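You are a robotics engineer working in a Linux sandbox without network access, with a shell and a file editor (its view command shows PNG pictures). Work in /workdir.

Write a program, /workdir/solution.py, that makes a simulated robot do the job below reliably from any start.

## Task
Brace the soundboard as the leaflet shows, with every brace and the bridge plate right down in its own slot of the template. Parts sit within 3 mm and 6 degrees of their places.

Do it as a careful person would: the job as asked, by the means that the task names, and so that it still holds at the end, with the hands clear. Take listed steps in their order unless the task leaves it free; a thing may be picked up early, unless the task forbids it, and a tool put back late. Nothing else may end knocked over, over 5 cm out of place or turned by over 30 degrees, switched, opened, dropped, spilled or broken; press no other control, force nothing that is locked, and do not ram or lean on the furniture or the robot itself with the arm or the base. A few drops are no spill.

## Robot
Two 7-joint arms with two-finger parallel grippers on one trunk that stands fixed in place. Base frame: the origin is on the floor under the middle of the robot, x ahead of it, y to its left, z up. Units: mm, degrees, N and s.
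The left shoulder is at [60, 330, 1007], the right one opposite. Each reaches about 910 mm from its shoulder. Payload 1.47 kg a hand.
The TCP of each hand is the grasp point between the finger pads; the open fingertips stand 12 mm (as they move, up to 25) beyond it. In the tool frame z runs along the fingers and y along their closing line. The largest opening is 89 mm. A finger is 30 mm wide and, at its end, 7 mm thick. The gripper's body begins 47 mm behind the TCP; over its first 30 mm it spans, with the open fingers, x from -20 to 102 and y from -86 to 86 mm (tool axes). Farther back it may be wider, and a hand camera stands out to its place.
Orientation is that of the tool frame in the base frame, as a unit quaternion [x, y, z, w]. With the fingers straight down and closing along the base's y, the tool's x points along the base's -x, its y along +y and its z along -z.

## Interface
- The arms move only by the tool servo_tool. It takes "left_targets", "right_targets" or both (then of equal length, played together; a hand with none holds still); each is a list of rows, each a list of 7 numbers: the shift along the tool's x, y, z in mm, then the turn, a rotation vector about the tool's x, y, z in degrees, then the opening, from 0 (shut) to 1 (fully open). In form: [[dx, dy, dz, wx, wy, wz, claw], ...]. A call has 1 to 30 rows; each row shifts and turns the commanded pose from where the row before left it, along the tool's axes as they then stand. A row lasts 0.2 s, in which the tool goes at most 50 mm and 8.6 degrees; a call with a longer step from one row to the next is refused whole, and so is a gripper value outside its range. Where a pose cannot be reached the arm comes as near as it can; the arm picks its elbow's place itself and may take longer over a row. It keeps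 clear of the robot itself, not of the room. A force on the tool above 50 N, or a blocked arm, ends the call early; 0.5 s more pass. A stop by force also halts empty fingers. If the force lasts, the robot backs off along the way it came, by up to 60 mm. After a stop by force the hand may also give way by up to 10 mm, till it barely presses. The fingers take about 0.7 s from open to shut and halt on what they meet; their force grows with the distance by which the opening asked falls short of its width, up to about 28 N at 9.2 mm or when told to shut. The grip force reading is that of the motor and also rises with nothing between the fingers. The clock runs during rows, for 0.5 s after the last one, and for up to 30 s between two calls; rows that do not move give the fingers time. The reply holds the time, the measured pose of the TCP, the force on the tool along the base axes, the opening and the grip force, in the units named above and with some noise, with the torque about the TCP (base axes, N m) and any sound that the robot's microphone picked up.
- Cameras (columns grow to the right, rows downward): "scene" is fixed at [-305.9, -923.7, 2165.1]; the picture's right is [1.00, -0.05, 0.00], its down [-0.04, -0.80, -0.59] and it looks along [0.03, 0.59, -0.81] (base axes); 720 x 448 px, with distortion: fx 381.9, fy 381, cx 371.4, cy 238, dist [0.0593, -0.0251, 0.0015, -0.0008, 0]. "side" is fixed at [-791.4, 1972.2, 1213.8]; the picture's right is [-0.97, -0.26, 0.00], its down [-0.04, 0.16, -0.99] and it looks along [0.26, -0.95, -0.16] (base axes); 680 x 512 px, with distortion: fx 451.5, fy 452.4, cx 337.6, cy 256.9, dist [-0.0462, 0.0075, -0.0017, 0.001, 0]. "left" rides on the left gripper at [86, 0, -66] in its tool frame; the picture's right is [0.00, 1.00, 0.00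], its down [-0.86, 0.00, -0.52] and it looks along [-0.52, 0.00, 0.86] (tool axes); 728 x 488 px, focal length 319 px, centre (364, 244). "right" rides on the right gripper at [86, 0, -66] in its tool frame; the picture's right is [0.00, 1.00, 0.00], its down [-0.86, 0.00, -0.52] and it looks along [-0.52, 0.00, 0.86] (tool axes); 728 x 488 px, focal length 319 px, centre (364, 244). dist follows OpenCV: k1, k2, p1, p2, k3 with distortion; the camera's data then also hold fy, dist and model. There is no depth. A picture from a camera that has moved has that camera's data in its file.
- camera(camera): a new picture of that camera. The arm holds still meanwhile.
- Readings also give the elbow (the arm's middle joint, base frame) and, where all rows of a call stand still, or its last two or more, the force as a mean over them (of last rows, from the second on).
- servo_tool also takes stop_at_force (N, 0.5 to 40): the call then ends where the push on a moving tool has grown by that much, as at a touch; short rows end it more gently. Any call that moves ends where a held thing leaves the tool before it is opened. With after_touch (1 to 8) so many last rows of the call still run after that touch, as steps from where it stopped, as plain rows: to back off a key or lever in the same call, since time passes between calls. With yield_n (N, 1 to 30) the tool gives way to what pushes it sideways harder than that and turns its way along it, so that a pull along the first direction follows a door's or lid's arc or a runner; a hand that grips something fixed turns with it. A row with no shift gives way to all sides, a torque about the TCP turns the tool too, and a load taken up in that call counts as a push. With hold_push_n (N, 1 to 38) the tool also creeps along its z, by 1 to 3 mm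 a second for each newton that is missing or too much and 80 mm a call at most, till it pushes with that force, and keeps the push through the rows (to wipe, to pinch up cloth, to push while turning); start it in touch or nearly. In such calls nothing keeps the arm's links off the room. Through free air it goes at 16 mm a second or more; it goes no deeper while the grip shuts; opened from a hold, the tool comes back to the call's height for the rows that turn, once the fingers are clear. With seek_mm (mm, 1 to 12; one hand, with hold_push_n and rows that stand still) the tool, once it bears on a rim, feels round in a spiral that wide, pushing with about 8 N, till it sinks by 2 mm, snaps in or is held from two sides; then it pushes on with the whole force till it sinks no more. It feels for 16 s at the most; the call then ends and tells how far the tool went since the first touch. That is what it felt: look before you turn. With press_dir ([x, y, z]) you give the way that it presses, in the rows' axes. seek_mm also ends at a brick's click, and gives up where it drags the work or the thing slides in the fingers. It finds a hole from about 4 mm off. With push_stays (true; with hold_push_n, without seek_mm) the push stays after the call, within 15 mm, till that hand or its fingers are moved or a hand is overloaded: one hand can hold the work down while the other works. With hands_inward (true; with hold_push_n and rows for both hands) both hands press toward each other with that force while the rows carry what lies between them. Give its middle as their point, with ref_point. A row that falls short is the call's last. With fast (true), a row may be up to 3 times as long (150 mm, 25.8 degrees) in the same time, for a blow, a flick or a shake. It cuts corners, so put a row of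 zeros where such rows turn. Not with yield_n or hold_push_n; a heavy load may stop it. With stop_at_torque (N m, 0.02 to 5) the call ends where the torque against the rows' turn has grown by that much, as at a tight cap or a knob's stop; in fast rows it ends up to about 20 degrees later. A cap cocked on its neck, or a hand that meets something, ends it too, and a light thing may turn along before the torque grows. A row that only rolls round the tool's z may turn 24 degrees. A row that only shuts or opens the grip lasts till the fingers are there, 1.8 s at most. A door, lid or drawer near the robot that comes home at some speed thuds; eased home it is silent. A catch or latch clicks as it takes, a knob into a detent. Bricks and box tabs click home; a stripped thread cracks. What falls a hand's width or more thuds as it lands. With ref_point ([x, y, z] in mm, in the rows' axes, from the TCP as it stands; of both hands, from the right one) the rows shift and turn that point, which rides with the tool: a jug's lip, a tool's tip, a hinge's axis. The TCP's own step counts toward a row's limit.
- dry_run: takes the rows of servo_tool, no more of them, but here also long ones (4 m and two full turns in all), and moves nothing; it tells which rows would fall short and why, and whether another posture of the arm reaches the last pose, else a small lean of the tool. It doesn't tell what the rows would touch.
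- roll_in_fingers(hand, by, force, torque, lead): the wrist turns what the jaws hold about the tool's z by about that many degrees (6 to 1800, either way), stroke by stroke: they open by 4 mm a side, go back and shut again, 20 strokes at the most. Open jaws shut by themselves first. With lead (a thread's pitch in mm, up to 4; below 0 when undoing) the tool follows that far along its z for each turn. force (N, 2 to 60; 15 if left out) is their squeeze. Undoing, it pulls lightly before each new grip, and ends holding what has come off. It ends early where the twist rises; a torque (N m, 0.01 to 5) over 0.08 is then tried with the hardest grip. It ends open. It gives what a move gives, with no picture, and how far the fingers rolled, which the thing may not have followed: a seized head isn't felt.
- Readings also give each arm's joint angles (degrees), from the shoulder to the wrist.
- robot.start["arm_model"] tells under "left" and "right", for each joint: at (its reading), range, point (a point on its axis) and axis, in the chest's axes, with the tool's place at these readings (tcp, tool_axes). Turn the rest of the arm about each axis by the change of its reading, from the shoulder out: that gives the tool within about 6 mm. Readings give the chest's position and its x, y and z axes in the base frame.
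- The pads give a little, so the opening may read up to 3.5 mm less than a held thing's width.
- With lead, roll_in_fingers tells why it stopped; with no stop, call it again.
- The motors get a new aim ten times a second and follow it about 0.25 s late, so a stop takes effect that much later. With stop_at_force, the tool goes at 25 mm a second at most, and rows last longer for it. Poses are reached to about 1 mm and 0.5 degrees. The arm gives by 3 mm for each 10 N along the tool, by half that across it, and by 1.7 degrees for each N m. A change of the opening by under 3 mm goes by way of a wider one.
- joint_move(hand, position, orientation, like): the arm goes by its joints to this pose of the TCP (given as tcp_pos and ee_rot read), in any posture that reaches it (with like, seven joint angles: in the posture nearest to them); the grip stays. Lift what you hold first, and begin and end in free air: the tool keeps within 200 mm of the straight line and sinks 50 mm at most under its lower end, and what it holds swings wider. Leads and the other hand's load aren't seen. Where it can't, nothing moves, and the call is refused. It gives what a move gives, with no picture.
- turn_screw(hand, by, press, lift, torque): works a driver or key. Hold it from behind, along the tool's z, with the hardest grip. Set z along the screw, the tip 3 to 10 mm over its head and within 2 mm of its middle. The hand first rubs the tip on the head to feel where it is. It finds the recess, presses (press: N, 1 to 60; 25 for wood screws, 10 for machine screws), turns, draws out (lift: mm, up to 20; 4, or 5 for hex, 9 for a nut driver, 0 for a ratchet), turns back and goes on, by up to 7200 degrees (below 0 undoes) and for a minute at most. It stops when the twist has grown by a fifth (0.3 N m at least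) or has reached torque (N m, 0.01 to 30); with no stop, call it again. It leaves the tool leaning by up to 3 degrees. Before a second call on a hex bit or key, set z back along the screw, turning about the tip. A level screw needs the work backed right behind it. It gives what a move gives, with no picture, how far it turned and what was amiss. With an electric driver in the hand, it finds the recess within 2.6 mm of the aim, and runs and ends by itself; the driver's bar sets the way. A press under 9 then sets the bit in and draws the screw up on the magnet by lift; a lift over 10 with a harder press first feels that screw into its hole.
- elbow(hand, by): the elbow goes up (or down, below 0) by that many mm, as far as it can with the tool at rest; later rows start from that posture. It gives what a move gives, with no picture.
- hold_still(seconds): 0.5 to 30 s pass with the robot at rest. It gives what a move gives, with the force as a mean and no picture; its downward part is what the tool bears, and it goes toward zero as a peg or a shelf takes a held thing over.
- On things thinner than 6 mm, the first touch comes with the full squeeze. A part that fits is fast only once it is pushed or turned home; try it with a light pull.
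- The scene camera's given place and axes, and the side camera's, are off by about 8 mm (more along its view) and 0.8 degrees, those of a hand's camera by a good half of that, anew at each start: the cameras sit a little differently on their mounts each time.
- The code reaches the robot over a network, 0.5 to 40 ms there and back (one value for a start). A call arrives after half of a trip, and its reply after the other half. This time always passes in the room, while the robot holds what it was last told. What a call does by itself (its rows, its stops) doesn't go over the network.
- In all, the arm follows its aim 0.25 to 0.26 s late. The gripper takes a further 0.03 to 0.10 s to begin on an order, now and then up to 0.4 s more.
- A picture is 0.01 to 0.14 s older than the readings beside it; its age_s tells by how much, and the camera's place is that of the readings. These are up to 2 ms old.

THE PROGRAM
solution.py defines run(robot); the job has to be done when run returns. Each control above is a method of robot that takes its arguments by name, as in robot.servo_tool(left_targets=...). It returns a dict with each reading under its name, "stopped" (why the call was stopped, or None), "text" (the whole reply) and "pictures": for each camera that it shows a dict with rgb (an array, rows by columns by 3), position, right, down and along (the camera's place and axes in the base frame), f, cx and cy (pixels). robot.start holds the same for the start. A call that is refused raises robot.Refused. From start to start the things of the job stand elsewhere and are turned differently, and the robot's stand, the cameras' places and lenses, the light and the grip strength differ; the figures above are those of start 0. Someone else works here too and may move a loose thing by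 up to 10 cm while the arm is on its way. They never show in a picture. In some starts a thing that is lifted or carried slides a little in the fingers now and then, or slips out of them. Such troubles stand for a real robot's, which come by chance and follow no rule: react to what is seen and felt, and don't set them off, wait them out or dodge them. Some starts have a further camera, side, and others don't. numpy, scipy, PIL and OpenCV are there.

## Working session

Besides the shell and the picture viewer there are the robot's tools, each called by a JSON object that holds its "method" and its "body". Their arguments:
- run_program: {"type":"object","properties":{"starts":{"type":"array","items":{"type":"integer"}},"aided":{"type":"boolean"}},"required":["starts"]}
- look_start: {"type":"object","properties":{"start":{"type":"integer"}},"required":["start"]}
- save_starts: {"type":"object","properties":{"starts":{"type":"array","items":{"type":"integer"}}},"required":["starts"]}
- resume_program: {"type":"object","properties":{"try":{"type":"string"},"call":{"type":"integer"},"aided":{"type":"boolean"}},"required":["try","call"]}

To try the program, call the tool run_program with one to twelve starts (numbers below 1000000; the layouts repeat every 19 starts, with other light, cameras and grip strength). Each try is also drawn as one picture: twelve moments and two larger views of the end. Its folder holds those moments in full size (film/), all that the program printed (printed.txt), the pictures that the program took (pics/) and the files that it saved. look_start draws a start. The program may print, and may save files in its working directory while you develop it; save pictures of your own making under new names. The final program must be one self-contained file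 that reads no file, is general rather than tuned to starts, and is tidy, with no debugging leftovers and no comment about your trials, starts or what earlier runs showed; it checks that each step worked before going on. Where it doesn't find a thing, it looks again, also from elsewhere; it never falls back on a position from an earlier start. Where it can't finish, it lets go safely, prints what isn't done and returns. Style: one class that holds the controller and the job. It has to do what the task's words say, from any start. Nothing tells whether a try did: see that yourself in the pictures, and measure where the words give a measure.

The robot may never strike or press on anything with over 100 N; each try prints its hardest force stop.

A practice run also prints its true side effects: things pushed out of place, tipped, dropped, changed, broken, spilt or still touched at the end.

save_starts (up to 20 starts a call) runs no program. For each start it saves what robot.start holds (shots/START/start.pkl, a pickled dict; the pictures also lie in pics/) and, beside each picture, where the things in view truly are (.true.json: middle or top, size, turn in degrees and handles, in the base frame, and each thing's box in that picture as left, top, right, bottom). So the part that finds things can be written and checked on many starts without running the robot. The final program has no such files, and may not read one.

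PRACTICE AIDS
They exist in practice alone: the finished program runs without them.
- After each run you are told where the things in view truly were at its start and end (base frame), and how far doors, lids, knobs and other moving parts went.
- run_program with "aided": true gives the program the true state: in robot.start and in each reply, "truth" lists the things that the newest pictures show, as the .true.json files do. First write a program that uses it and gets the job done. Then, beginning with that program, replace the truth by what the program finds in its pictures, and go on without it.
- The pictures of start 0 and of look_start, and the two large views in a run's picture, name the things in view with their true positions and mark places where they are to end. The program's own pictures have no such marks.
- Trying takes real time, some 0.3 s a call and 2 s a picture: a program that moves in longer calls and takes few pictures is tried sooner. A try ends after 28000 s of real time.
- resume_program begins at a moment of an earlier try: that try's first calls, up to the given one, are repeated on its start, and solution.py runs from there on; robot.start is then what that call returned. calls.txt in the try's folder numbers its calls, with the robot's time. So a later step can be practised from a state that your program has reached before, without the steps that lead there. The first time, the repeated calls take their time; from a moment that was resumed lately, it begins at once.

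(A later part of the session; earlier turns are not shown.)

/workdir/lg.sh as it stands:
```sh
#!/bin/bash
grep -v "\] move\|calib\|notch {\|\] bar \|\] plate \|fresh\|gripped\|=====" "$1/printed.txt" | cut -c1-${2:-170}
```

{"method": "run_program", "body": {"starts": [13,8,5,12,15,2], "aided": true}}

```text
start 13: the program ran to its end; ended at 706 s after 403 calls; force stops 0; side effects: none; picture: runs/008_start13/film.png
truly, at the start (base frame, mm): notched brace middle [424.0, 217.0, 748.0], turned 1.0 degrees; bridging brace middle [467.0, -377.0, 748.0], turned 3.0 degrees; wide brace middle [445.0, 260.0, 748.0], turned -4.0 degrees; long tone bar middle [390.0, 471.0, 748.0], turned 17.0 degrees; short tone bar middle [494.0, 350.0, 748.0], turned 159.0 degrees; finger brace middle [286.0, -422.0, 748.0], turned 11.0 degrees; stub brace middle [367.0, -431.0, 748.0], turned 0.0 degrees; stub brace middle [545.0, -442.0, 748.0], turned 2.0 degrees; finger brace middle [296.0, -523.0, 748.0], turned 18.0 degrees; stub brace middle [440.0, -424.0, 748.0], turned -30.0 degrees; stub brace middle [450.0, -460.0, 748.0], turned 0.0 degrees; bridge plate middle [459.0, -537.0, 755.0], turned -52.0 degrees
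truly, at the end (base frame, mm): notched brace middle [394.0, -54.0, 769.0], turned -45.0 degrees; bridging brace middle [447.0, -54.0, 769.0], turned -135.0 degrees; wide brace middle [420.0, -243.0, 769.0], turned 0.0 degrees; long tone bar middle [412.0, 67.0, 769.0], turned -21.0 degrees; short tone bar middle [463.0, 100.0, 769.0], turned 158.0 degrees; finger brace middle [329.0, -58.0, 769.0], turned 25.0 degrees; stub brace middle [356.0, -199.0, 769.0], turned 90.0 degrees; stub brace middle [294.0, -7.0, 769.0], turned 25.0 degrees; finger brace middle [511.0, -59.0, 769.0], turned -25.0 degrees; stub brace middle [546.0, -7.0, 769.0], turned -25.0 degrees; stub brace middle [484.0, -199.0, 769.0], turned 90.0 degrees; bridge plate middle [420.0, -17.0, 762.0], turned -90.0 degrees; plate rest middle [457.0, -535.0, 747.0], turned -52.0 degrees; clamp bar middle [570.0, -890.0, 748.0], turned -90.0 degrees; clamp bar middle [570.0, -945.0, 748.0], turned -90.0 degrees
.94] err [-0.13 -2.03  0.76 -0.06  0.13  0.13] F [-0.7, -0.6, 0.1] w 88.70 q7 23.50 t 681.90 
[388] move left [-12.53 206.37 111.65 -21.58  -0.13 179.94] err [-0.25  1.04 -0.09 -0.06  0.13  0.13] F [-0.1, 0.3, -0.2] w 88.70 q7 7.70 t 685.00 
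[390]    truth long tone bar [ -8.11 147.23   7.73] -21.00 0 [761.0, 777.0]
[390] seated? long tone bar [387, 390] [ 1.18  0.24 -0.21  0.   -0.02  0.02] ends [-0.25 -0.17] 1.00 249
[390] seated? short tone bar [374, 377, 380, 383] [ 0.3   1.49  1.59  0.   -0.59  0.31] ends [0.76 2.42] 1.00 177
[391] move left [ -5.72 139.79  98.82 -21.47   0.09 179.9 ] err [-0.76 -2.23 -0.67 -0.1  -0.09  0.02] F [0.2, 0.5, 0.6] w 88.70 q7 16.50 t 688.00 
[394] move left [  33.52  236.16   96.98  -21.47    0.11 -179.99] err [ 0.37  0.52  1.47  0.01 -0.11  0.02] F [0.7, 0.2, -1.0] w 88.70 q7 2.50 t 691.10 
[396]    truth short tone bar [ 42.83 180.32   7.75] 158.00 0 [761.0, 777.0]
[396] seated? short tone bar [393, 396] [ 1.16 -0.36 -0.11  0.   -0.07 -0.14] ends [-0.21 -0.02] 1.00 210
[396] seated? finger brace [374, 377, 380, 383] [-0.24  0.12 -0.05  0.   -0.24  0.17] ends [-0.2   0.11] 1.00 213
[396] seated? finger brace [374, 377, 380, 383] [ 0.11 -0.24  0.12  0.   -0.05  0.02] ends [0.09 0.15] 1.00 212
[396] seated? wide brace [374, 377, 380, 383] [-0.46  7.38  5.95  0.    1.24 -1.28] ends [8.43 3.47] 1.00 210
[397] move left [ -28.62 -217.96  120.14    0.42   -2.64  175.78] err [ 0.68  0.25  1.57  0.03 -0.   -0.32] F [-0.2, 0.0, 0.2] w 88.70 q7 66.30 t 696.40 
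[400] move left [ -22.8  -107.95  118.39   -0.13   -0.01  179.91] err [ 0.82  0.88  0.46 -0.09  0.01  0.13] F [-0.1, 0.3, 0.1] w 88.70 q7 60.90 t 699.50 
[402]    truth wide brace [   0.41 -162.75    7.57] 0.00 0 [761.0, 777.0]
[402] seated? wide brace [399, 402] [-0.99  0.27 -0.78  0.   -0.12 -0.08] ends [-1.02 -0.54] 0.99 270
[402] seated? stub brace [374, 377, 380, 383] [ 0.26  0.09 -0.09 -0.   -0.74  0.23] ends [-0.41  0.24] 1.00 150
[402] seated? stub brace [374, 377, 380, 383] [ 0.18 -0.19  0.35  0.    0.17 -0.18] ends [0.42 0.27] 1.00 150
[402] seated? stub brace [374, 377, 380, 383] [ 1.12  0.12 -0.34  0.   -1.2  -0.62] ends [-0.86  0.19] 1.00 52
[402] seated? stub brace [374, 377, 380, 383] [-0.07 -0.02  0.04  0.   -0.19 -0.56] ends [-0.04  0.12] 1.00 46
[403] move left [ 67.73 689.23 257.01   0.21  -0.01 179.69] err [-1.3   1.   -1.   -0.34  0.   -0.11] F [-0.2, -0.1, 0.3] w 88.70 q7 -36.40 t 705.60 
All the parts are down in their slots.
cpu 47.001067735 calls 403

start 8: the program ran to its end; ended at 519 s after 324 calls; force stops 0; side effects: none; picture: runs/008_start8/film.png
truly, at the start (base frame, mm): notched brace middle [542.0, 175.0, 748.0], turned -4.0 degrees; bridging brace middle [656.0, -403.0, 748.0], turned -1.0 degrees; wide brace middle [495.0, 217.0, 748.0], turned 0.0 degrees; long tone bar middle [474.0, 256.0, 748.0], turned 2.0 degrees; short tone bar middle [550.0, 387.0, 748.0], turned 117.0 degrees; finger brace middle [509.0, -440.0, 748.0], turned -2.0 degrees; stub brace middle [525.0, -473.0, 748.0], turned 8.0 degrees; stub brace middle [635.0, -471.0, 748.0], turned 11.0 degrees; finger brace middle [406.0, -496.0, 748.0], turned 25.0 degrees; stub brace middle [434.0, -414.0, 748.0], turned -3.0 degrees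; stub brace middle [650.0, -526.0, 748.0], turned -32.0 degrees; bridge plate middle [490.0, -575.0, 755.0], turned -88.0 degrees; plate rest middle [490.0, -575.0, 747.0], turned -88.0 degrees
truly, at the end (base frame, mm): notched brace middle [544.0, -103.0, 769.0], turned -45.0 degrees; bridging brace middle [596.0, -103.0, 769.0], turned -135.0 degrees; wide brace middle [570.0, -293.0, 769.0], turned 0.0 degrees; long tone bar middle [563.0, 17.0, 769.0], turned -21.0 degrees; short tone bar middle [613.0, 49.0, 769.0], turned 158.0 degrees; finger brace middle [660.0, -109.0, 769.0], turned -25.0 degrees; stub brace middle [634.0, -249.0, 769.0], turned 90.0 degrees; stub brace middle [444.0, -57.0, 769.0], turned 25.0 degrees; finger brace middle [479.0, -108.0, 769.0], turned 25.0 degrees; stub brace middle [506.0, -249.0, 769.0], turned -90.0 degrees; stub brace middle [696.0, -57.0, 769.0], turned -25.0 degrees; bridge plate middle [569.0, -67.0, 762.0], turned -90.0 degrees; plate rest middle [490.0, -575.0, 747.0], turned -88.0 degrees
t 495.50 
[311] move right [ 87.9    8.75 197.79 -90.2    0.07 179.69] err [ 0.4  -0.25  1.17 -0.31 -0.07  0.2 ] F [-0.6, -0.1, 0.1] w 88.70 q7 107.50 t 501.90 
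[314] move right [-73.8    8.06 199.43 -90.2    0.15 179.77] err [-0.02 -0.55  0.18 -0.23 -0.15  0.2 ] F [0.8, -0.1, 0.7] w 88.70 q7 115.10 t 504.70 
[316] seated? notched brace [307, 310, 313, 316] [-0.61  0.55 -0.75  0.   -0.05 -0.07] ends [-0.91 -0.6 ] 0.98 880
[316] seated? bridging brace [307, 310, 313, 316] [-0.73 -0.36 -0.31 -0.    0.12  0.06] ends [ 0.08 -0.69] 0.99 890
[316] seated? bridge plate [307, 310, 313, 316] [-0.66  1.27  0.97  0.   -0.17 -0.1 ] ends [0.77 1.17] 0.80 331
[316] seated? long tone bar [307, 310, 313, 316] [-0.84  0.42 -0.28  0.   -0.36  0.33] ends [-0.93  0.36] 0.99 298
[316] seated? short tone bar [307, 310, 313, 316] [ 0.68  0.12 -0.29  0.   -0.95  0.81] ends [-1.62  1.04] 1.00 192
[316] seated? finger brace [307, 310, 313, 316] [-0.35  0.05 -0.89  0.   -0.15 -0.24] ends [-0.99 -0.79] 1.00 213
[316] seated? finger brace [307, 310, 313, 316] [ 0.62 -0.62 -0.88  0.    0.13  0.23] ends [-0.79 -0.97] 0.99 210
[316] seated? wide brace [307, 310, 313, 316] [ 0.42  0.91 -0.1   0.    0.81 -0.84] ends [ 1.53 -1.72] 1.00 235
[317] move right [  16.53 -109.41  131.8   179.85   -0.14  179.9 ] err [-0.06  0.26 -1.14 -0.1   0.14  0.15] F [0.0, -0.6, 0.4] w 88.70 q7 175.20 t 509.50 
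[320] move right [  16.15 -229.41  130.62 -179.58   -0.14  179.9 ] err [ 1.14 -0.34 -0.45 -0.1   0.14 -0.42] F [0.1, 0.2, 0.6] w 88.70 q7 161.60 t 511.80 
[322]    truth wide brace [  -0.11 -163.02    7.98] 0.00 0 [761.0, 777.0]
[322] seated? wide brace [319, 322] [ 0.4  -0.28 -0.48  0.   -0.11 -0.02] ends [-0.71 -0.26] 0.99 268
[322] seated? stub brace [307, 310, 313, 316] [-0.62 -0.88 -0.98  0.   -1.39 -0.12] ends [-1.59 -0.37] 1.00 150
[322] seated? stub brace [307, 310, 313, 316] [-0.08 -0.59 -0.85 -0.    0.49  0.11] ends [-0.64 -1.07] 0.99 148
[322] seated? stub brace [307, 310, 313, 316] [ 0.5  -0.32 -0.52  0.   -1.15 -0.13] ends [-1.03 -0.02] 1.00 56
[322] seated? stub brace [307, 310, 313, 316] [ 0.63  0.04 -0.9   0.   -0.32  0.25] ends [-1.04 -0.76] 1.00 76
[323] joint move right [-0.6   0.2  -0.3   0.23  0.23  0.11] [-10.5, 7.3, -24.2, 100.5, 3.4, 72.8, -35.6] 517.90 None
[324] move right [ -80.12 -479.22  256.51   -0.15    0.25  179.76] err [ 0.8  -0.6  -0.4  -0.23 -0.34  0.11] F [-0.1, -0.6, -0.5] w 88.70 q7 -34.90 t 518.60 
All the parts are down in their slots.
cpu 38.488034853 calls 324

start 5: the program ran to its end; ended at 771 s after 455 calls; force stops 0; side effects: none; picture: runs/008_start5/film.png
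truly, at the start (base frame, mm): notched brace middle [652.0, 219.0, 748.0], turned -176.0 degrees; bridging brace middle [710.0, -368.0, 748.0], turned 0.0 degrees; wide brace middle [598.0, 286.0, 748.0], turned -177.0 degrees; long tone bar middle [657.0, 357.0, 748.0], turned -8.0 degrees; short tone bar middle [596.0, 464.0, 748.0], turned 37.0 degrees; finger brace middle [505.0, -427.0, 748.0], turned -9.0 degrees; stub brace middle [631.0, -435.0, 748.0], turned -4.0 degrees; stub brace middle [776.0, -434.0, 748.0], turned -39.0 degrees; finger brace middle [493.0, -491.0, 748.0], turned -29.0 degrees; stub brace middle [576.0, -499.0, 748.0], turned -14.0 degrees; stub brace middle [784.0, -485.0, 748.0], turned 13.0 degrees; bridge plate middle [701.0, -576.0, 755.0], turned -111.0 degrees
truly, at the end (base frame, mm): notched brace middle [644.0, -54.0, 769.0], turned -45.0 degrees; bridging brace middle [696.0, -54.0, 769.0], turned -135.0 degrees; wide brace middle [670.0, -243.0, 769.0], turned 180.0 degrees; long tone bar middle [663.0, 68.0, 769.0], turned -22.0 degrees; short tone bar middle [714.0, 99.0, 769.0], turned -21.0 degrees; finger brace middle [760.0, -59.0, 769.0], turned 155.0 degrees; stub brace middle [545.0, -7.0, 769.0], turned 24.0 degrees; finger brace middle [579.0, -58.0, 769.0], turned 25.0 degrees; stub brace middle [796.0, -8.0, 769.0], turned -25.0 degrees; stub brace middle [606.0, -199.0, 769.0], turned 90.0 degrees; bridge plate middle [670.0, -17.0, 762.0], turned -90.0 degrees; plate rest middle [704.0, -578.0, 747.0], turned -111.0 degrees
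one bar [423, 426, 429, 432] [-0.15 -0.82 -1.71  0.   -2.14  2.39] ends [-4.69  1.28] 0.92 196
[440] move right [-177.16 -529.19  256.68    0.27   -0.3   179.91] err [ 0.4  -1.5  -0.7  -0.11  0.34  0.  ] F [0.4, -0.2, -0.1] w 89.00 q7 -32.60 t 750.60 
[441] joint move left [ 0.57  0.5   0.39  0.02 -0.21  0.1 ] [23.4, 42.3, 1.4, 67.8, -1.1, 70.2, 3.2] 752.40 None
[442] move left [ -11.76  140.42  107.51  -21.55   -0.24 -179.9 ] err [-2.47  0.11  0.25  0.1   0.24  0.1 ] F [0.0, 0.8, -1.2] w 88.40 q7 3.30 t 753.20 
[445] move left [ 30.01 237.34 108.12 -21.54  -0.28 179.88] err [ 0.58  1.44 -0.23 -0.12  0.28  0.1 ] F [-0.1, -0.7, 0.8] w 88.40 q7 -6.40 t 755.50 
[447]    truth short tone bar [ 44.05 179.13   7.58] -21.00 0 [761.0, 777.0]
[447] seated? short tone bar [444, 447] [ 0.38 -0.24 -0.62 -0.    0.06  0.02] ends [-0.54 -0.71] 1.00 207
[447] seated? finger brace [423, 426, 429, 432] [ 0.08 -0.1  -1.83  0.   -0.41 -0.3 ] ends [-2.09 -1.56] 0.98 208
[447] seated? finger brace [423, 426, 429, 432] [ 0.57 -0.41 -0.68  0.   -0.32 -0.38] ends [-0.88 -0.48] 0.93 208
[447] seated? wide brace [423, 426, 429, 432] [-0.53  4.61  3.16  0.    2.46 -2.39] ends [ 8.09 -1.77] 0.99 232
[448] move left [-180.87  692.83  256.48   -0.1    -0.24  179.71] err [-0.7  -2.4  -1.4  -0.23  0.23  0.11] F [-0.2, 0.4, 0.0] w 88.40 q7 -35.40 t 760.00 
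[449] move right [ -23.6  -221.32  131.47    0.15    0.16  179.79] err [-0.02  1.5   0.02 -0.21 -0.16 -0.15] F [1.1, -0.2, 0.4] w 89.00 q7 9.80 t 762.50 
[452] move right [ -24.95 -102.53  131.82   -0.08    0.05  179.91] err [-1.95  2.1  -1.42 -0.09 -0.05  0.08] F [0.1, -0.5, -0.6] w 89.00 q7 22.00 t 765.50 
[454]    truth wide brace [   0.53 -162.86    7.87] 180.00 0 [761.0, 777.0]
[454] seated? wide brace [451, 454] [-0.63 -0.08  0.15  0.   -0.18 -0.15] ends [-0.2   0.51] 1.00 268
[454] seated? stub brace [423, 426, 429, 432] [-0.35 -0.2  -1.85  0.   -0.6  -0.42] ends [-2.11 -1.59] 0.97 145
[454] seated? stub brace [423, 426, 429, 432] [ 0.18 -0.59 -0.4   0.   -0.54  0.13] ends [-0.63 -0.16] 0.94 149
[454] seated? stub brace [423, 426, 429, 432] [-0.06  0.99  0.45  0.    0.69 -1.15] ends [0.75 0.15] 1.00 69
[454] seated? stub brace [423, 426, 429, 432] [ 0.71  0.53 -0.2   0.    0.86 -0.51] ends [ 0.18 -0.58] 0.95 63
[455] move right [-175.46 -531.18  253.58   -0.08    0.05  179.91] err [ 2.1   0.5   2.4  -0.11 -0.    0.34] F [0.0, -0.1, -0.3] w 89.00 q7 -32.30 t 770.70 
All the parts are down in their slots.
cpu 83.153987762 calls 455

start 12: the program ran to its end; ended at 864 s after 465 calls; force stops 0; side effects: none; picture: runs/008_start12/film.png
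truly, at the start (base frame, mm): notched brace middle [743.0, 167.0, 748.0], turned 1.0 degrees; bridging brace middle [657.0, -402.0, 748.0], turned 0.0 degrees; wide brace middle [590.0, 217.0, 748.0], turned -1.0 degrees; long tone bar middle [720.0, 274.0, 748.0], turned 3.0 degrees; short tone bar middle [590.0, 364.0, 748.0], turned 152.0 degrees; finger brace middle [516.0, -453.0, 748.0], turned -9.0 degrees; stub brace middle [617.0, -478.0, 748.0], turned 5.0 degrees; stub brace middle [831.0, -475.0, 748.0], turned 25.0 degrees; finger brace middle [595.0, -561.0, 748.0], turned 13.0 degrees; stub brace middle [694.0, -472.0, 748.0], turned 17.0 degrees; stub brace middle [764.0, -476.0, 748.0], turned -20.0 degrees; bridge plate middle [745.0, -588.0, 755.0], turned -102.0 degrees; plate rest middle [745.0, -588.0, 747.0], turned -102.0 degrees
truly, at the end (base frame, mm): notched brace middle [622.0, -127.0, 774.0], turned -40.0 degrees; bridging brace middle [677.0, -124.0, 773.0], turned -135.0 degrees; wide brace middle [590.0, 217.0, 748.0], turned -1.0 degrees; long tone bar middle [662.0, 18.0, 769.0], turned -21.0 degrees; short tone bar middle [714.0, 49.0, 770.0], turned 159.0 degrees; finger brace middle [516.0, -453.0, 748.0], turned -9.0 degrees; stub brace middle [617.0, -478.0, 748.0], turned 5.0 degrees; stub brace middle [831.0, -475.0, 748.0], turned 25.0 degrees; finger brace middle [595.0, -561.0, 748.0], turned 13.0 degrees; stub brace middle [694.0, -472.0, 748.0], turned 17.0 degrees; stub brace middle [764.0, -476.0, 748.0], turned -20.0 degrees; bridge plate middle [670.0, -67.0, 762.0], turned -90.0 degrees; plate rest middle [746.0, -587.0, 747.0], turned -102.0 degrees
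121.05   69.34   17.87  140.54    0.22  -90.52] 0.46 196
[464] match 0.75 125 84 46
[464]    guess 0 [-59.42 -61.39   6.84  46.    -3.01   0.  ] [-54.54 -59.1    6.29  45.33   1.33  -6.49] 0.70 305
[464]    guess 0 [-59.42 -61.39  11.84  46.    -3.01   0.  ] [-53.27 -58.07   6.34  45.28   1.46  -7.23] 0.72 313
[464]    guess 1 [-65.61 -56.29  18.82  46.    -3.01  90.  ] [-62.68 -54.24  26.62  46.18  -2.65 140.47] 0.40 156
[464]    guess 1 [-65.61 -56.29  23.82  46.    -3.01  90.  ] [-63.23 -54.31  28.53  46.54  -4.07 141.15] 0.43 170
[464]    guess 2 [-60.   -62.    22.82  46.    -3.01 180.  ] [-58.07 -60.22  22.    45.45   0.95 173.74] 0.75 320
[464]    guess 2 [-60.   -62.    27.82  46.    -3.01 180.  ] [-58.09 -60.25  21.98  45.45   0.95 173.77] 0.74 315
[464]    guess 3 [-54.1  -67.41  18.82  46.    -3.01 -90.  ] [-59.89 -65.51  15.49  46.57  -3.74 -39.38] 0.46 173
[464]    guess 3 [-54.1  -67.41  23.82  46.    -3.01 -90.  ] [-56.98 -62.37  15.9   46.6   -3.81 -39.39] 0.45 172
[464] match 0.74 117 128 140
[464]    guess 0 [-75.73  25.77   4.55 140.     1.28   0.  ] [-75.89  27.49   6.27 140.64  -0.32  -4.04] 0.66 294
[464]    guess 0 [-75.73  25.77   9.55 140.     1.28   0.  ] [-75.89  27.47   6.26 140.64  -0.34  -3.96] 0.66 295
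[464]    guess 1 [-81.07  19.81  16.55 140.     1.28  90.  ] [-82.74  21.8   20.07 140.59   0.16 137.99] 0.48 200
[464]    guess 1 [-81.07  19.81  21.55 140.     1.28  90.  ] [-82.74  21.81  20.05 140.59   0.15 138.04] 0.48 199
[464]    guess 2 [-76.    26.    20.55 140.     1.28 180.  ] [-78.06  27.85  21.98 140.59  -0.29 176.87] 0.72 321
[464]    guess 2 [-76.    26.    25.55 140.     1.28 180.  ] [-78.06  27.86  21.99 140.6   -0.28 176.91] 0.72 323
[464]    guess 3 [-70.79  32.07  16.55 140.     1.28 -90.  ] [-74.81  31.67  17.96 140.54  -0.11 -94.93] 0.51 229
[464]    guess 3 [-70.79  32.07  21.55 140.     1.28 -90.  ] [-76.21  30.28  18.29 140.54  -0.11 -66.07] 0.48 217
[464]    truth short tone bar [ 44.75 178.89   8.59] 159.00 1 [761.0, 780.0]
[464] FOUND short tone bar [-128.16   54.43   24.4   140.51    0.38  115.31] centre [-123.54   60.     20.98] 0.82 181 [455, 458, 461, 464]
Stopped: the short tone bar could not be set
[465] move right [-180.48 -481.85  254.32   -0.08    0.13 -179.74] err [ 1.    2.3   0.8   0.23 -0.11 -0.11] F [0.3, -0.7, 0.6] w 89.10 q7 -40.20 t 863.60 
Not set: short tone bar, finger brace, finger brace, wide brace, stub brace, stub brace, stub brace, stub brace
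cpu 185.45008301000001 calls 465

start 15: the program ran to its end; ended at 669 s after 400 calls; force stops 0; side effects: none; picture: runs/008_start15/film.png
truly, at the start (base frame, mm): notched brace middle [696.0, 215.0, 748.0], turned 177.0 degrees; bridging brace middle [643.0, -366.0, 748.0], turned -5.0 degrees; wide brace middle [573.0, 265.0, 748.0], turned -1.0 degrees; long tone bar middle [710.0, 365.0, 748.0], turned 158.0 degrees; short tone bar middle [574.0, 394.0, 748.0], turned 89.0 degrees; finger brace middle [515.0, -415.0, 748.0], turned 0.0 degrees; stub brace middle [617.0, -415.0, 748.0], turned 2.0 degrees; stub brace middle [772.0, -437.0, 748.0], turned 6.0 degrees; finger brace middle [520.0, -508.0, 748.0], turned 52.0 degrees; stub brace middle [634.0, -456.0, 748.0], turned 25.0 degrees; stub brace middle [765.0, -489.0, 748.0], turned -14.0 degrees; bridge plate middle [659.0, -572.0, 755.0], turned -63.0 degrees
truly, at the end (base frame, mm): notched brace middle [644.0, -54.0, 769.0], turned -45.0 degrees; bridging brace middle [697.0, -54.0, 769.0], turned -135.0 degrees; wide brace middle [670.0, -243.0, 769.0], turned 0.0 degrees; long tone bar middle [663.0, 67.0, 769.0], turned 158.0 degrees; short tone bar middle [714.0, 100.0, 769.0], turned 159.0 degrees; finger brace middle [580.0, -59.0, 769.0], turned 25.0 degrees; stub brace middle [734.0, -199.0, 769.0], turned 90.0 degrees; stub brace middle [606.0, -199.0, 769.0], turned 90.0 degrees; finger brace middle [760.0, -58.0, 769.0], turned -25.0 degrees; stub brace middle [544.0, -7.0, 769.0], turned 25.0 degrees; stub brace middle [795.0, -7.0, 769.0], turned -25.0 degrees; bridge plate middle [670.0, -17.0, 762.0], turned -90.0 degrees; plate rest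 middle [659.0, -572.0, 747.0], turned -63.0 degrees
ort tone bar [375, 378, 381, 384] [-0.66 -0.14  0.12  0.   -1.12  1.44] ends [-1.44  1.69] 0.88 165
[385] move right [-180.56 -530.02  256.34    0.2    -0.01  180.  ] err [-1.3  -0.1  -0.6   0.    0.   -0.11] F [-1.0, 0.1, 0.1] w 88.80 q7 -39.70 t 647.30 
[386] move left [  -6.65  145.6   107.54  -21.55    0.01 -179.96] err [-0.64 -0.3  -0.91  0.04 -0.01  0.1 ] F [-0.2, -0.5, 0.0] w 88.70 q7 6.40 t 651.50 
[389] move left [ 33.43 243.6  106.12 -21.55  -0.12 179.95] err [ 0.81  0.61 -0.71 -0.05  0.12  0.1 ] F [0.1, -0.5, 1.3] w 88.70 q7 -3.50 t 653.90 
[391]    truth short tone bar [ 44.05 179.98   7.57] 159.00 0 [761.0, 777.0]
[391] seated? short tone bar [388, 391] [-0.28 -0.52  0.02  0.   -0.17 -0.02] ends [-0.22  0.26] 1.00 210
[391] seated? finger brace [375, 378, 381, 384] [ 0.29 -0.05 -0.44 -0.   -0.2   0.19] ends [-0.57 -0.31] 0.97 207
[391] seated? finger brace [375, 378, 381, 384] [-0.4   0.11 -0.02 -0.   -0.15  0.  ] ends [-0.11  0.08] 0.93 209
[391] seated? wide brace [375, 378, 381, 384] [-0.89  5.    4.14  0.    1.06 -1.2 ] ends [6.27 2.  ] 1.00 212
[392] move left [-180.87  690.15  255.55    0.13   -0.23  179.7 ] err [-0.8  -0.4   0.4  -0.34  0.23 -0.11] F [-0.1, 0.1, 0.0] w 88.70 q7 -34.00 t 658.50 
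[393] joint move right [-0.67 -0.97  0.45 -0.23 -0.11  0.03] [8.1, 25.8, -6.2, 94.6, 2.9, 59.9, 1.2] 660.20 None
[394] move right [ -24.31 -222.39  122.35   -0.14    0.11 -179.89] err [ 0.73  0.82 -0.52  0.11 -0.11  0.14] F [0.3, 0.1, 0.9] w 88.80 q7 0.70 t 660.90 
[397] move right [ -24.79 -103.59  121.74   -0.14    0.11 -179.89] err [ 0.45  1.42  0.49  0.11 -0.11  0.14] F [0.2, 0.9, 0.3] w 88.80 q7 13.00 t 664.00 
[399]    truth wide brace [   0.21 -162.85    7.75] 0.00 0 [761.0, 777.0]
[399] seated? wide brace [396, 399] [-0.68  0.07 -0.39  0.    0.08 -0.2 ] ends [-0.23 -0.56] 1.00 269
[399] seated? stub brace [375, 378, 381, 384] [ 0.41  0.06 -0.36 -0.   -0.06 -0.37] ends [-0.39 -0.34] 0.99 149
[399] seated? stub brace [375, 378, 381, 384] [ 0.42 -0.12  0.18 -0.   -0.62  0.33] ends [-0.09  0.45] 0.94 149
[399] seated? stub brace [375, 378, 381, 384] [ 0.19  0.52 -0.5   0.   -1.45  0.08] ends [-1.13  0.13] 0.95 57
[399] seated? stub brace [375, 378, 381, 384] [ 0.98  0.01 -0.11  0.   -0.81 -0.1 ] ends [-0.46  0.25] 0.98 53
[400] move right [-178.46 -529.91  254.64    0.2    -0.12 -179.89] err [ 0.8  -0.2   1.1   0.11  0.11 -0.11] F [-0.2, -0.8, -0.1] w 88.80 q7 -35.30 t 669.10 
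All the parts are down in their slots.
cpu 79.868155539 calls 400

start 2: the program ran to its end; ended at 918 s after 520 calls; force stops 0; side effects: none; picture: runs/008_start2/film.png
truly, at the start (base frame, mm): notched brace middle [639.0, 282.0, 748.0], turned -2.0 degrees; bridging brace middle [638.0, -308.0, 748.0], turned 3.0 degrees; wide brace middle [626.0, 320.0, 748.0], turned 2.0 degrees; long tone bar middle [590.0, 361.0, 748.0], turned -4.0 degrees; short tone bar middle [546.0, 473.0, 748.0], turned -179.0 degrees; finger brace middle [491.0, -375.0, 748.0], turned 3.0 degrees; stub brace middle [595.0, -375.0, 748.0], turned 6.0 degrees; stub brace middle [696.0, -366.0, 748.0], turned 20.0 degrees; finger brace middle [476.0, -455.0, 748.0], turned 101.0 degrees; stub brace middle [583.0, -446.0, 748.0], turned -19.0 degrees; stub brace middle [790.0, -433.0, 748.0], turned -14.0 degrees; bridge plate middle [699.0, -490.0, 755.0], turned -98.0 degrees
truly, at the end (base frame, mm): notched brace middle [644.0, -4.0, 769.0], turned -45.0 degrees; bridging brace middle [697.0, -4.0, 769.0], turned -135.0 degrees; wide brace middle [670.0, -193.0, 769.0], turned 0.0 degrees; long tone bar middle [663.0, 117.0, 769.0], turned -21.0 degrees; short tone bar middle [714.0, 149.0, 769.0], turned 159.0 degrees; finger brace middle [579.0, -9.0, 769.0], turned 25.0 degrees; stub brace middle [734.0, -149.0, 769.0], turned 90.0 degrees; stub brace middle [544.0, 42.0, 769.0], turned 24.0 degrees; finger brace middle [761.0, -8.0, 769.0], turned 155.0 degrees; stub brace middle [796.0, 43.0, 769.0], turned -25.0 degrees; stub brace middle [606.0, -149.0, 769.0], turned -90.0 degrees; bridge plate middle [670.0, 33.0, 762.0], turned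 -90.0 degrees; plate rest middle [699.0, -490.0, 747.0], turned -98.0 degrees
 0.44] ends [-1.54  0.17] 0.99 326
[506] seated? short tone bar [497, 500, 503, 506] [-0.81  2.34  1.57  0.   -1.18  1.36] ends [-0.08  3.22] 1.00 192
[507] move right [-178.73 -582.34  256.8     0.18    0.22  179.65] err [-0.7   1.9  -1.   -0.34 -0.23 -0.  ] F [-0.7, 0.2, -0.2] w 88.90 q7 -36.50 t 897.50 
[508] move left [ -2.71 137.46 111.39 -21.28  -0.04 179.99] err [-1.17  1.89 -2.17 -0.01  0.04 -0.17] F [-0.1, -0.3, -0.4] w 88.50 q7 2.50 t 901.00 
[511] move left [ 37.43 237.38 108.58 -21.53  -0.08 179.77] err [-0.49  1.    0.84 -0.23  0.08  0.08] F [-0.3, -0.7, 0.0] w 88.50 q7 -8.00 t 903.30 
[513]    truth short tone bar [ 43.93 179.15   8.01] 159.00 0 [761.0, 777.0]
[513] seated? short tone bar [510, 513] [ 0.15 -0.29 -0.4   0.   -0.01 -0.14] ends [-0.42 -0.39] 1.00 205
[513] seated? finger brace [497, 500, 503, 506] [-0.41 -0.7  -1.2   0.   -0.47 -0.05] ends [-1.51 -0.9 ] 0.97 207
[513] seated? finger brace [497, 500, 503, 506] [ 0.57  0.33 -0.58  0.   -0.11 -0.03] ends [-0.65 -0.5 ] 0.99 222
[513] seated? wide brace [497, 500, 503, 506] [-0.76  4.97  3.85  0.    0.54 -0.63] ends [4.93 2.78] 0.99 224
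[514] move left [ -65.52 -184.88  128.77    2.7   -18.84  163.34] err [-2.   -0.94 -2.17  0.19  0.09  0.13] F [0.2, 0.0, 0.3] w 88.50 q7 49.90 t 908.40 
[517] move left [-35.47 -91.36 118.56   0.47  -7.59 173.51] err [ 0.52  1.48  0.27  0.07  0.02 -0.03] F [-0.9, -0.2, -0.2] w 88.50 q7 40.00 t 911.50 
[519]    truth wide brace [   0.13 -162.88    8.1 ] 0.00 0 [761.0, 777.0]
[519] seated? wide brace [516, 519] [-1.05 -0.23 -1.2   0.    0.2  -0.12] ends [-0.8 -1.6] 1.00 272
[519] seated? stub brace [497, 500, 503, 506] [-0.6  -0.95 -1.47  0.   -1.54  0.52] ends [-2.14 -0.8 ] 0.98 147
[519] seated? stub brace [497, 500, 503, 506] [ 0.74  0.07 -0.38 -0.   -0.62 -0.23] ends [-0.65 -0.11] 1.00 165
[519] seated? stub brace [497, 500, 503, 506] [ 0.89  0.64  0.75  0.    0.28 -0.87] ends [0.88 0.63] 1.00 75
[519] seated? stub brace [497, 500, 503, 506] [-0.33  0.51 -0.34  0.    0.06  0.01] ends [-0.32 -0.37] 0.96 47
[519] seated? notched brace [497, 500, 503, 506] [-0.07  0.14 -0.91  0.    0.02  0.19] ends [-0.84 -0.98] 0.97 881
[519] seated? bridging brace [497, 500, 503, 506] [-0.39  0.05 -0.    0.    0.12  0.02] ends [ 0.38 -0.38] 0.98 882
[520] move left [-181.39  639.8   255.81   -0.19    0.08  179.52] err [-1.1   0.3   0.   -0.46 -0.11  0.23] F [-0.2, 0.2, 0.0] w 88.50 q7 -35.40 t 917.60 
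All the parts are down in their slots.
cpu 92.573822873 calls 520
```

```bash
cd /workdir && ./lg.sh runs/008_start12 190 | grep -v "guess\|match" | head -90
```

```text
[0] template left 0.57 [ 674.  -134.   761.8    0.     0.     0. ] [ 675.07 -134.39  760.79    0.06   -0.2    -0.2 ] 0.99 448
[2] joint move right [ 0.26 -0.24  0.07  0.16  0.   -0.02] [18.5, 34.6, 3.3, 67.4, -1.8, 78.2, -68.4] 12.70 None
[32] bar? [ 122.98 -458.91] 26.08 17.97 7.35
[63] plan notched brace left cost 5.26 from [ 72.72 296.84 -21.     1.18   0.     0.  ] to [-26.15  26.15   0.   -45.     0.     0.  ] grip [ -1.56   0.    33.49   0.   -12.   180.  ]
[74] touch [0. 0.] 1.29 [ 0.61 -0.09  1.3   0.07 -0.48 -0.07] [-0.7, 1.3, -1.2] [-0.07, -0.03, 0.0]
[75] touch [-0.8  0. ] -0.31 [-0.24  0.15 -0.31 -0.   -0.   -0.04] [-0.3, 0.9, 3.3] [0.25, 0.25, 0.03]
[83]    truth notched brace [-26.12  26.04   8.27] -45.00 0 [761.0, 778.0]
[83] seated? notched brace [80, 83] [-0.2   0.25 -0.5   0.   -0.01 -0.11] ends [-0.52 -0.48] 0.97 359
[83] plan bridging brace right cost 8.55 from [ -14.07 -271.79  -21.      0.05    0.      0.  ] to [  26.15   26.15    0.   -135.      0.      0.  ] grip [  0.     0.    30.92   0.     0.   
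[95] touch [0. 0.] 7.74 [ 0.1  -0.93  7.74 -0.01 -0.38  0.08] [-0.2, 0.0, -0.4] [0.0, 0.04, 0.01]
[96] touch [-0.8  0. ] 7.74 [-0.92 -1.02  7.74  0.18 -0.21  0.08] [-0.9, -0.8, 0.8] [-0.08, 0.05, 0.0]
[97] touch [0.8 0. ] -0.16 [ 0.02 -0.1  -0.16  0.31  0.11 -0.17] [1.6, -0.3, 3.9] [0.04, -0.09, -0.12]
[105]    truth bridging brace [25.22 25.96  7.52] -135.00 0 [761.0, 778.0]
[105] seated? bridging brace [102, 105] [-0.87 -0.16 -0.49 -0.   -0.18 -0.01] ends [-1.05  0.08] 0.99 370
[105] plan bridge plate right cost 47.09 from [  74.12 -457.22   -7.    -11.52    0.      0.  ] to [ 0. 63.  0.  0.  0.  0.] grip [-16.7    0.    21.23   0.    -6.   180.  ]
[116] touch [0. 0.] 9.79 [0.4  1.21 9.77 0.12 0.06 0.26] [-0.8, -0.4, 0.2] [-0.06, 0.0, -0.01]
[122] rub 0.32 [-2.8, -0.4, 4.4] 0.10
[129]    truth bridge plate [ 0.35 63.05  0.54] -90.00 0 [761.0, 764.0]
[129] seated? bridge plate [126, 129] [ 0.34 -0.    1.59  0.    0.45 -0.06] ends [2.11 1.07] 0.88 182
[129] plan long tone bar left cost 0.25 from [ 49.58 404.35 -21.     3.26   0.     0.  ] to [ -7.36 147.59   0.   -21.45   0.     0.  ] grip [  0.     0.    30.87   0.     0.   180.  ]
[141] touch [0. 0.] 1.21 [ 0.46  0.2   1.21  0.   -0.24  0.13] [-1.6, 0.0, 0.4] [0.02, 0.0, -0.02]
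[142] touch [-0.8  0. ] 0.11 [-0.45  0.21  0.11 -0.08  0.21  0.13] [0.2, -0.6, 4.2] [0.11, 0.32, 0.0]
[150]    truth long tone bar [ -8.12 148.04   8.26] -21.00 0 [761.0, 777.0]
[150] seated? long tone bar [147, 150] [ 1.27 -0.18 -0.49  0.   -0.06  0.  ] ends [-0.6  -0.37] 1.00 248
[150] plan short tone bar left cost 3.59 from [-80.09 493.84 -21.   152.44   0.     0.  ] to [ 43.47 179.25   0.   158.55   0.     0.  ] grip [ 10.22  -0.    32.3  180.    -6.   180.  ]
[161] touch [0. 0.] 1.72 [-1.13 -0.28  1.82  0.03  0.54  0.2 ] [0.6, 0.1, -0.6] [-0.01, -0.02, 0.03]
[162] touch [-0.8  0. ] 1.82 [-1.76  0.51  1.87 -0.16  0.27  0.1 ] [-0.4, -0.1, 0.0] [-0.02, -0.01, 0.01]
[163] touch [0.8 0. ] 0.82 [-0.65  0.21  0.83 -0.23  0.03  0.1 ] [-1.4, 0.8, 5.1] [0.13, 0.27, 0.01]
[171]    truth short tone bar [ 43.88 179.05   9.28] 159.00 1 [761.0, 780.0]
[171] seated? short tone bar [168, 171] [-0.35  0.19  1.12 -0.    1.25 -0.05] ends [ 2.86 -0.63] 1.00 212
[183]    truth short tone bar [ 43.88 179.05   9.28] 159.00 1 [761.0, 780.0]
[183] FOUND short tone bar [ 47.05  44.41  19.89  44.    -0.02 169.44] centre [48.08 43.35 12.02] 0.93 270 [174, 177, 180, 183]
[220]    truth short tone bar [ 44.75 178.89   8.59] 159.00 1 [761.0, 780.0]
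[220] FOUND short tone bar [-74.17  70.38  18.54 137.76  -0.13 -65.12] centre [-79.04  65.01  21.91] 0.84 201 [211, 214, 217, 220]
[220] plan short tone bar left cost 38.69 from [-74.17  70.38  18.54 137.76  -0.13 -65.12] to [-150.25  129.97   75.    155.      0.    -45.  ] grip [ 21.   -21.99   8.   180.     0.    90. 
[220] plan short tone bar right cost 15.32 from [-150.25  129.97   75.    155.      0.    -45.  ] to [ 43.47 179.25   0.   -21.45   0.     0.  ] grip [-35.88   0.    34.83   0.   -24.   180.
[229] GRASP FAILED [ 0.45 -0.35 -0.35  0.15 -0.06 -0.21] 25.90 _width: 88.6
right_grasp_force: 0.0
right_joint angles: [10.6, 8.9, -47.1, 101.0, 6.8, 72.7, -38.2]
right_elbow: [145.2, -354.7, 1291.7]
left joints allow a turn about the tool's z of: [180.0, -210.0]
chest position: [0.0, -0.1, 1006.8]
chest axes: [[1.0, 0.0, 0.0], [0.0, 1.0, 0.0], [0.0, 0.0, 1.0]]
[243]    truth short tone bar [ 44.75 178.89   8.59] 159.00 1 [761.0, 780.0]
[243] FOUND short tone bar [ 82.27  74.46  16.43  44.47   0.1  -64.65] centre [77.21 79.62 19.86] 0.80 196 [234, 237, 240, 243]
[243] plan short tone bar right cost 26.31 from [ 82.27  74.46  16.43  44.47   0.1  -64.65] to [-150.25  129.97   75.     25.      0.    -45.  ] grip [-47.32 -25.4    8.   -18.     0.   -90.
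[243] plan short tone bar left cost 5.30 from [-150.25  129.97   75.     25.      0.    -45.  ] to [ 43.47 179.25   0.   158.55   0.     0.  ] grip [ 33.    -0.    30.87 180.     0.   180.  
[244] joint move right [ 0.25 -0.13 -0.11  0.01  0.    0.06] [-0.3, 53.1, 21.1, 57.5, 14.7, 69.3, -33.2] 447.20 None
[252] GRASP FAILED [ 1.13  0.51 -3.83 -0.07 -0.07 -0.1 ] 25.90 width: 25.9
right_grasp_force: 0.1
right_joint angles: [-0.4, 58.8, 20.7, 61.8, 14.8, 60.3, -37.4]
right_elbow: [334.4, -311.8, 1116.1]
right joints allow a turn about the tool's z of: [220.0, -150.0]
chest position: [0.0, -0.1, 1006.8]
chest axes: [[1.0, 0.0, 0.0], [0.0, 1.0, 0.0], [0.0, 0.0, 1.0]]
[265]    truth short tone bar [ 44.75 178.89   8.59] 159.00 1 [761.0, 780.0]
[265] FOUND short tone bar [ -91.99   81.39   21.11  134.71    0.26 -167.78] centre [-93.17  80.18  13.29] 0.79 249 [256, 259, 262, 265]
[303]    truth short tone bar [ 44.75 178.89   8.59] 159.00 1 [761.0, 780.0]
[303] FOUND short tone bar [-78.08  67.58  21.72 134.8   -0.28 173.82] centre [-77.5   68.22  13.76] 0.78 322 [294, 297, 300, 303]
[318] joint move right [ 0.44 -0.25  0.57 -0.1   0.21  0.04] [-10.7, 35.1, -3.3, 64.6, 1.8, 80.4, 76.1] 578.80 None
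[342]    truth short tone bar [ 44.75 178.89   8.59] 159.00 1 [761.0, 780.0]
[342] FOUND short tone bar [-72.59  66.16  18.45 134.7   -0.05 -63.33] centre [-77.67  61.13  22.04] 0.84 202 [333, 336, 339, 342]
[342] plan short tone bar left cost 41.60 from [-72.59  66.16  18.45 134.7   -0.05 -63.33] to [-150.25  129.97   75.    155.      0.    -45.  ] grip [ 45.   -21.99   8.   180.     0.    90. 
[342] plan short tone bar right cost 14.39 from [-150.25  129.97   75.    155.      0.    -45.  ] to [ 43.47 179.25   0.   -21.45   0.     0.  ] grip [-23.88   0.    34.83   0.   -24.   180.
[351] GRASP FAILED [ 1.33 -0.13  0.55  0.1   0.01  0.08] 25.90 width: 88.9
right_grasp_force: 0.0
right_joint angles: [-10.2, 7.8, -24.4, 100.1, 3.4, 72.8, -35.4]
right_elbow: [141.5, -363.2, 1291.5]
left joints allow a turn about the tool's z of: [180.0, -210.0]
chest position: [0.0, -0.1, 1006.8]
chest axes: [[1.0, 0.0, 0.0], [0.0, 1.0, 0.0], [0.0, 0.0, 1.0]]
[365]    truth short tone bar [ 44.75 178.89   8.59] 159.00 1 [761.0, 780.0]
[365] FOUND short tone bar [   5.44  -26.25   21.03  138.36    0.12 -177.19] centre [  5.19 -26.55  13.04] 0.73 268 [356, 359, 362, 365]
[380] joint move right [ 0.54  0.25  0.47 -0.1   0.05 -0.12] [-10.6, 35.0, -3.4, 64.7, 1.8, 80.4, 76.0] 702.80 None
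[404]    truth short tone bar [ 44.75 178.89   8.59] 159.00 1 [761.0, 780.0]
[404] FOUND short tone bar [-50.98  27.46  17.79 138.17   0.24 -64.45] centre [-55.8   22.1   21.24] 0.81 216 [395, 398, 401, 404]
[404] plan short tone bar right cost 13.41 from [-50.98  27.46  17.79 138.17   0.24 -64.45] to [-150.25  129.97   75.      0.      0.    -45.  ] grip [ 69.   -21.99   8.     0.     0.   -90.
[404] plan short tone bar left cost 4.17 from [-150.25  129.97   75.      0.      0.    -45.  ] to [ 43.47 179.25   0.   -21.45   0.     0.  ] grip [-33.     0.    30.87   0.     0.   180.  
[413] GRASP FAILED [ 0.46 -0.15  0.36 -0.19  0.06  0.17] 26.30 width: 26.3
right_grasp_force: 0.0
right_joint angles: [15.4, 58.0, 29.1, 60.2, -29.2, 92.9, -95.1]
right_elbow: [316.8, -231.8, 1124.3]
right joints allow a turn about the tool's z of: [290.0, -90.0]
chest position: [0.0, -0.1, 1006.8]
chest axes: [[1.0, 0.0, 0.0], [0.0, 1.0, 0.0], [0.0, 0.0, 1.0]]
[426]    truth short tone bar [ 44.75 178.89   8.59] 159.00 1 [761.0, 780.0]
[426] FOUND short tone bar [ -22.62  -17.84   22.23  140.54   -0.09 -179.88] centre [-22.64 -17.84  14.23] 0.76 341 [417, 420, 423, 426]
[464]    truth short tone bar [ 44.75 178.89   8.59] 159.00 1 [761.0, 780.0]
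[464] FOUND short tone bar [-128.16   54.43   24.4   140.51    0.38  115.31] centre [-123.54   60.     20.98] 0.82 181 [455, 458, 461, 464]
Stopped: the short tone bar could not be set
```

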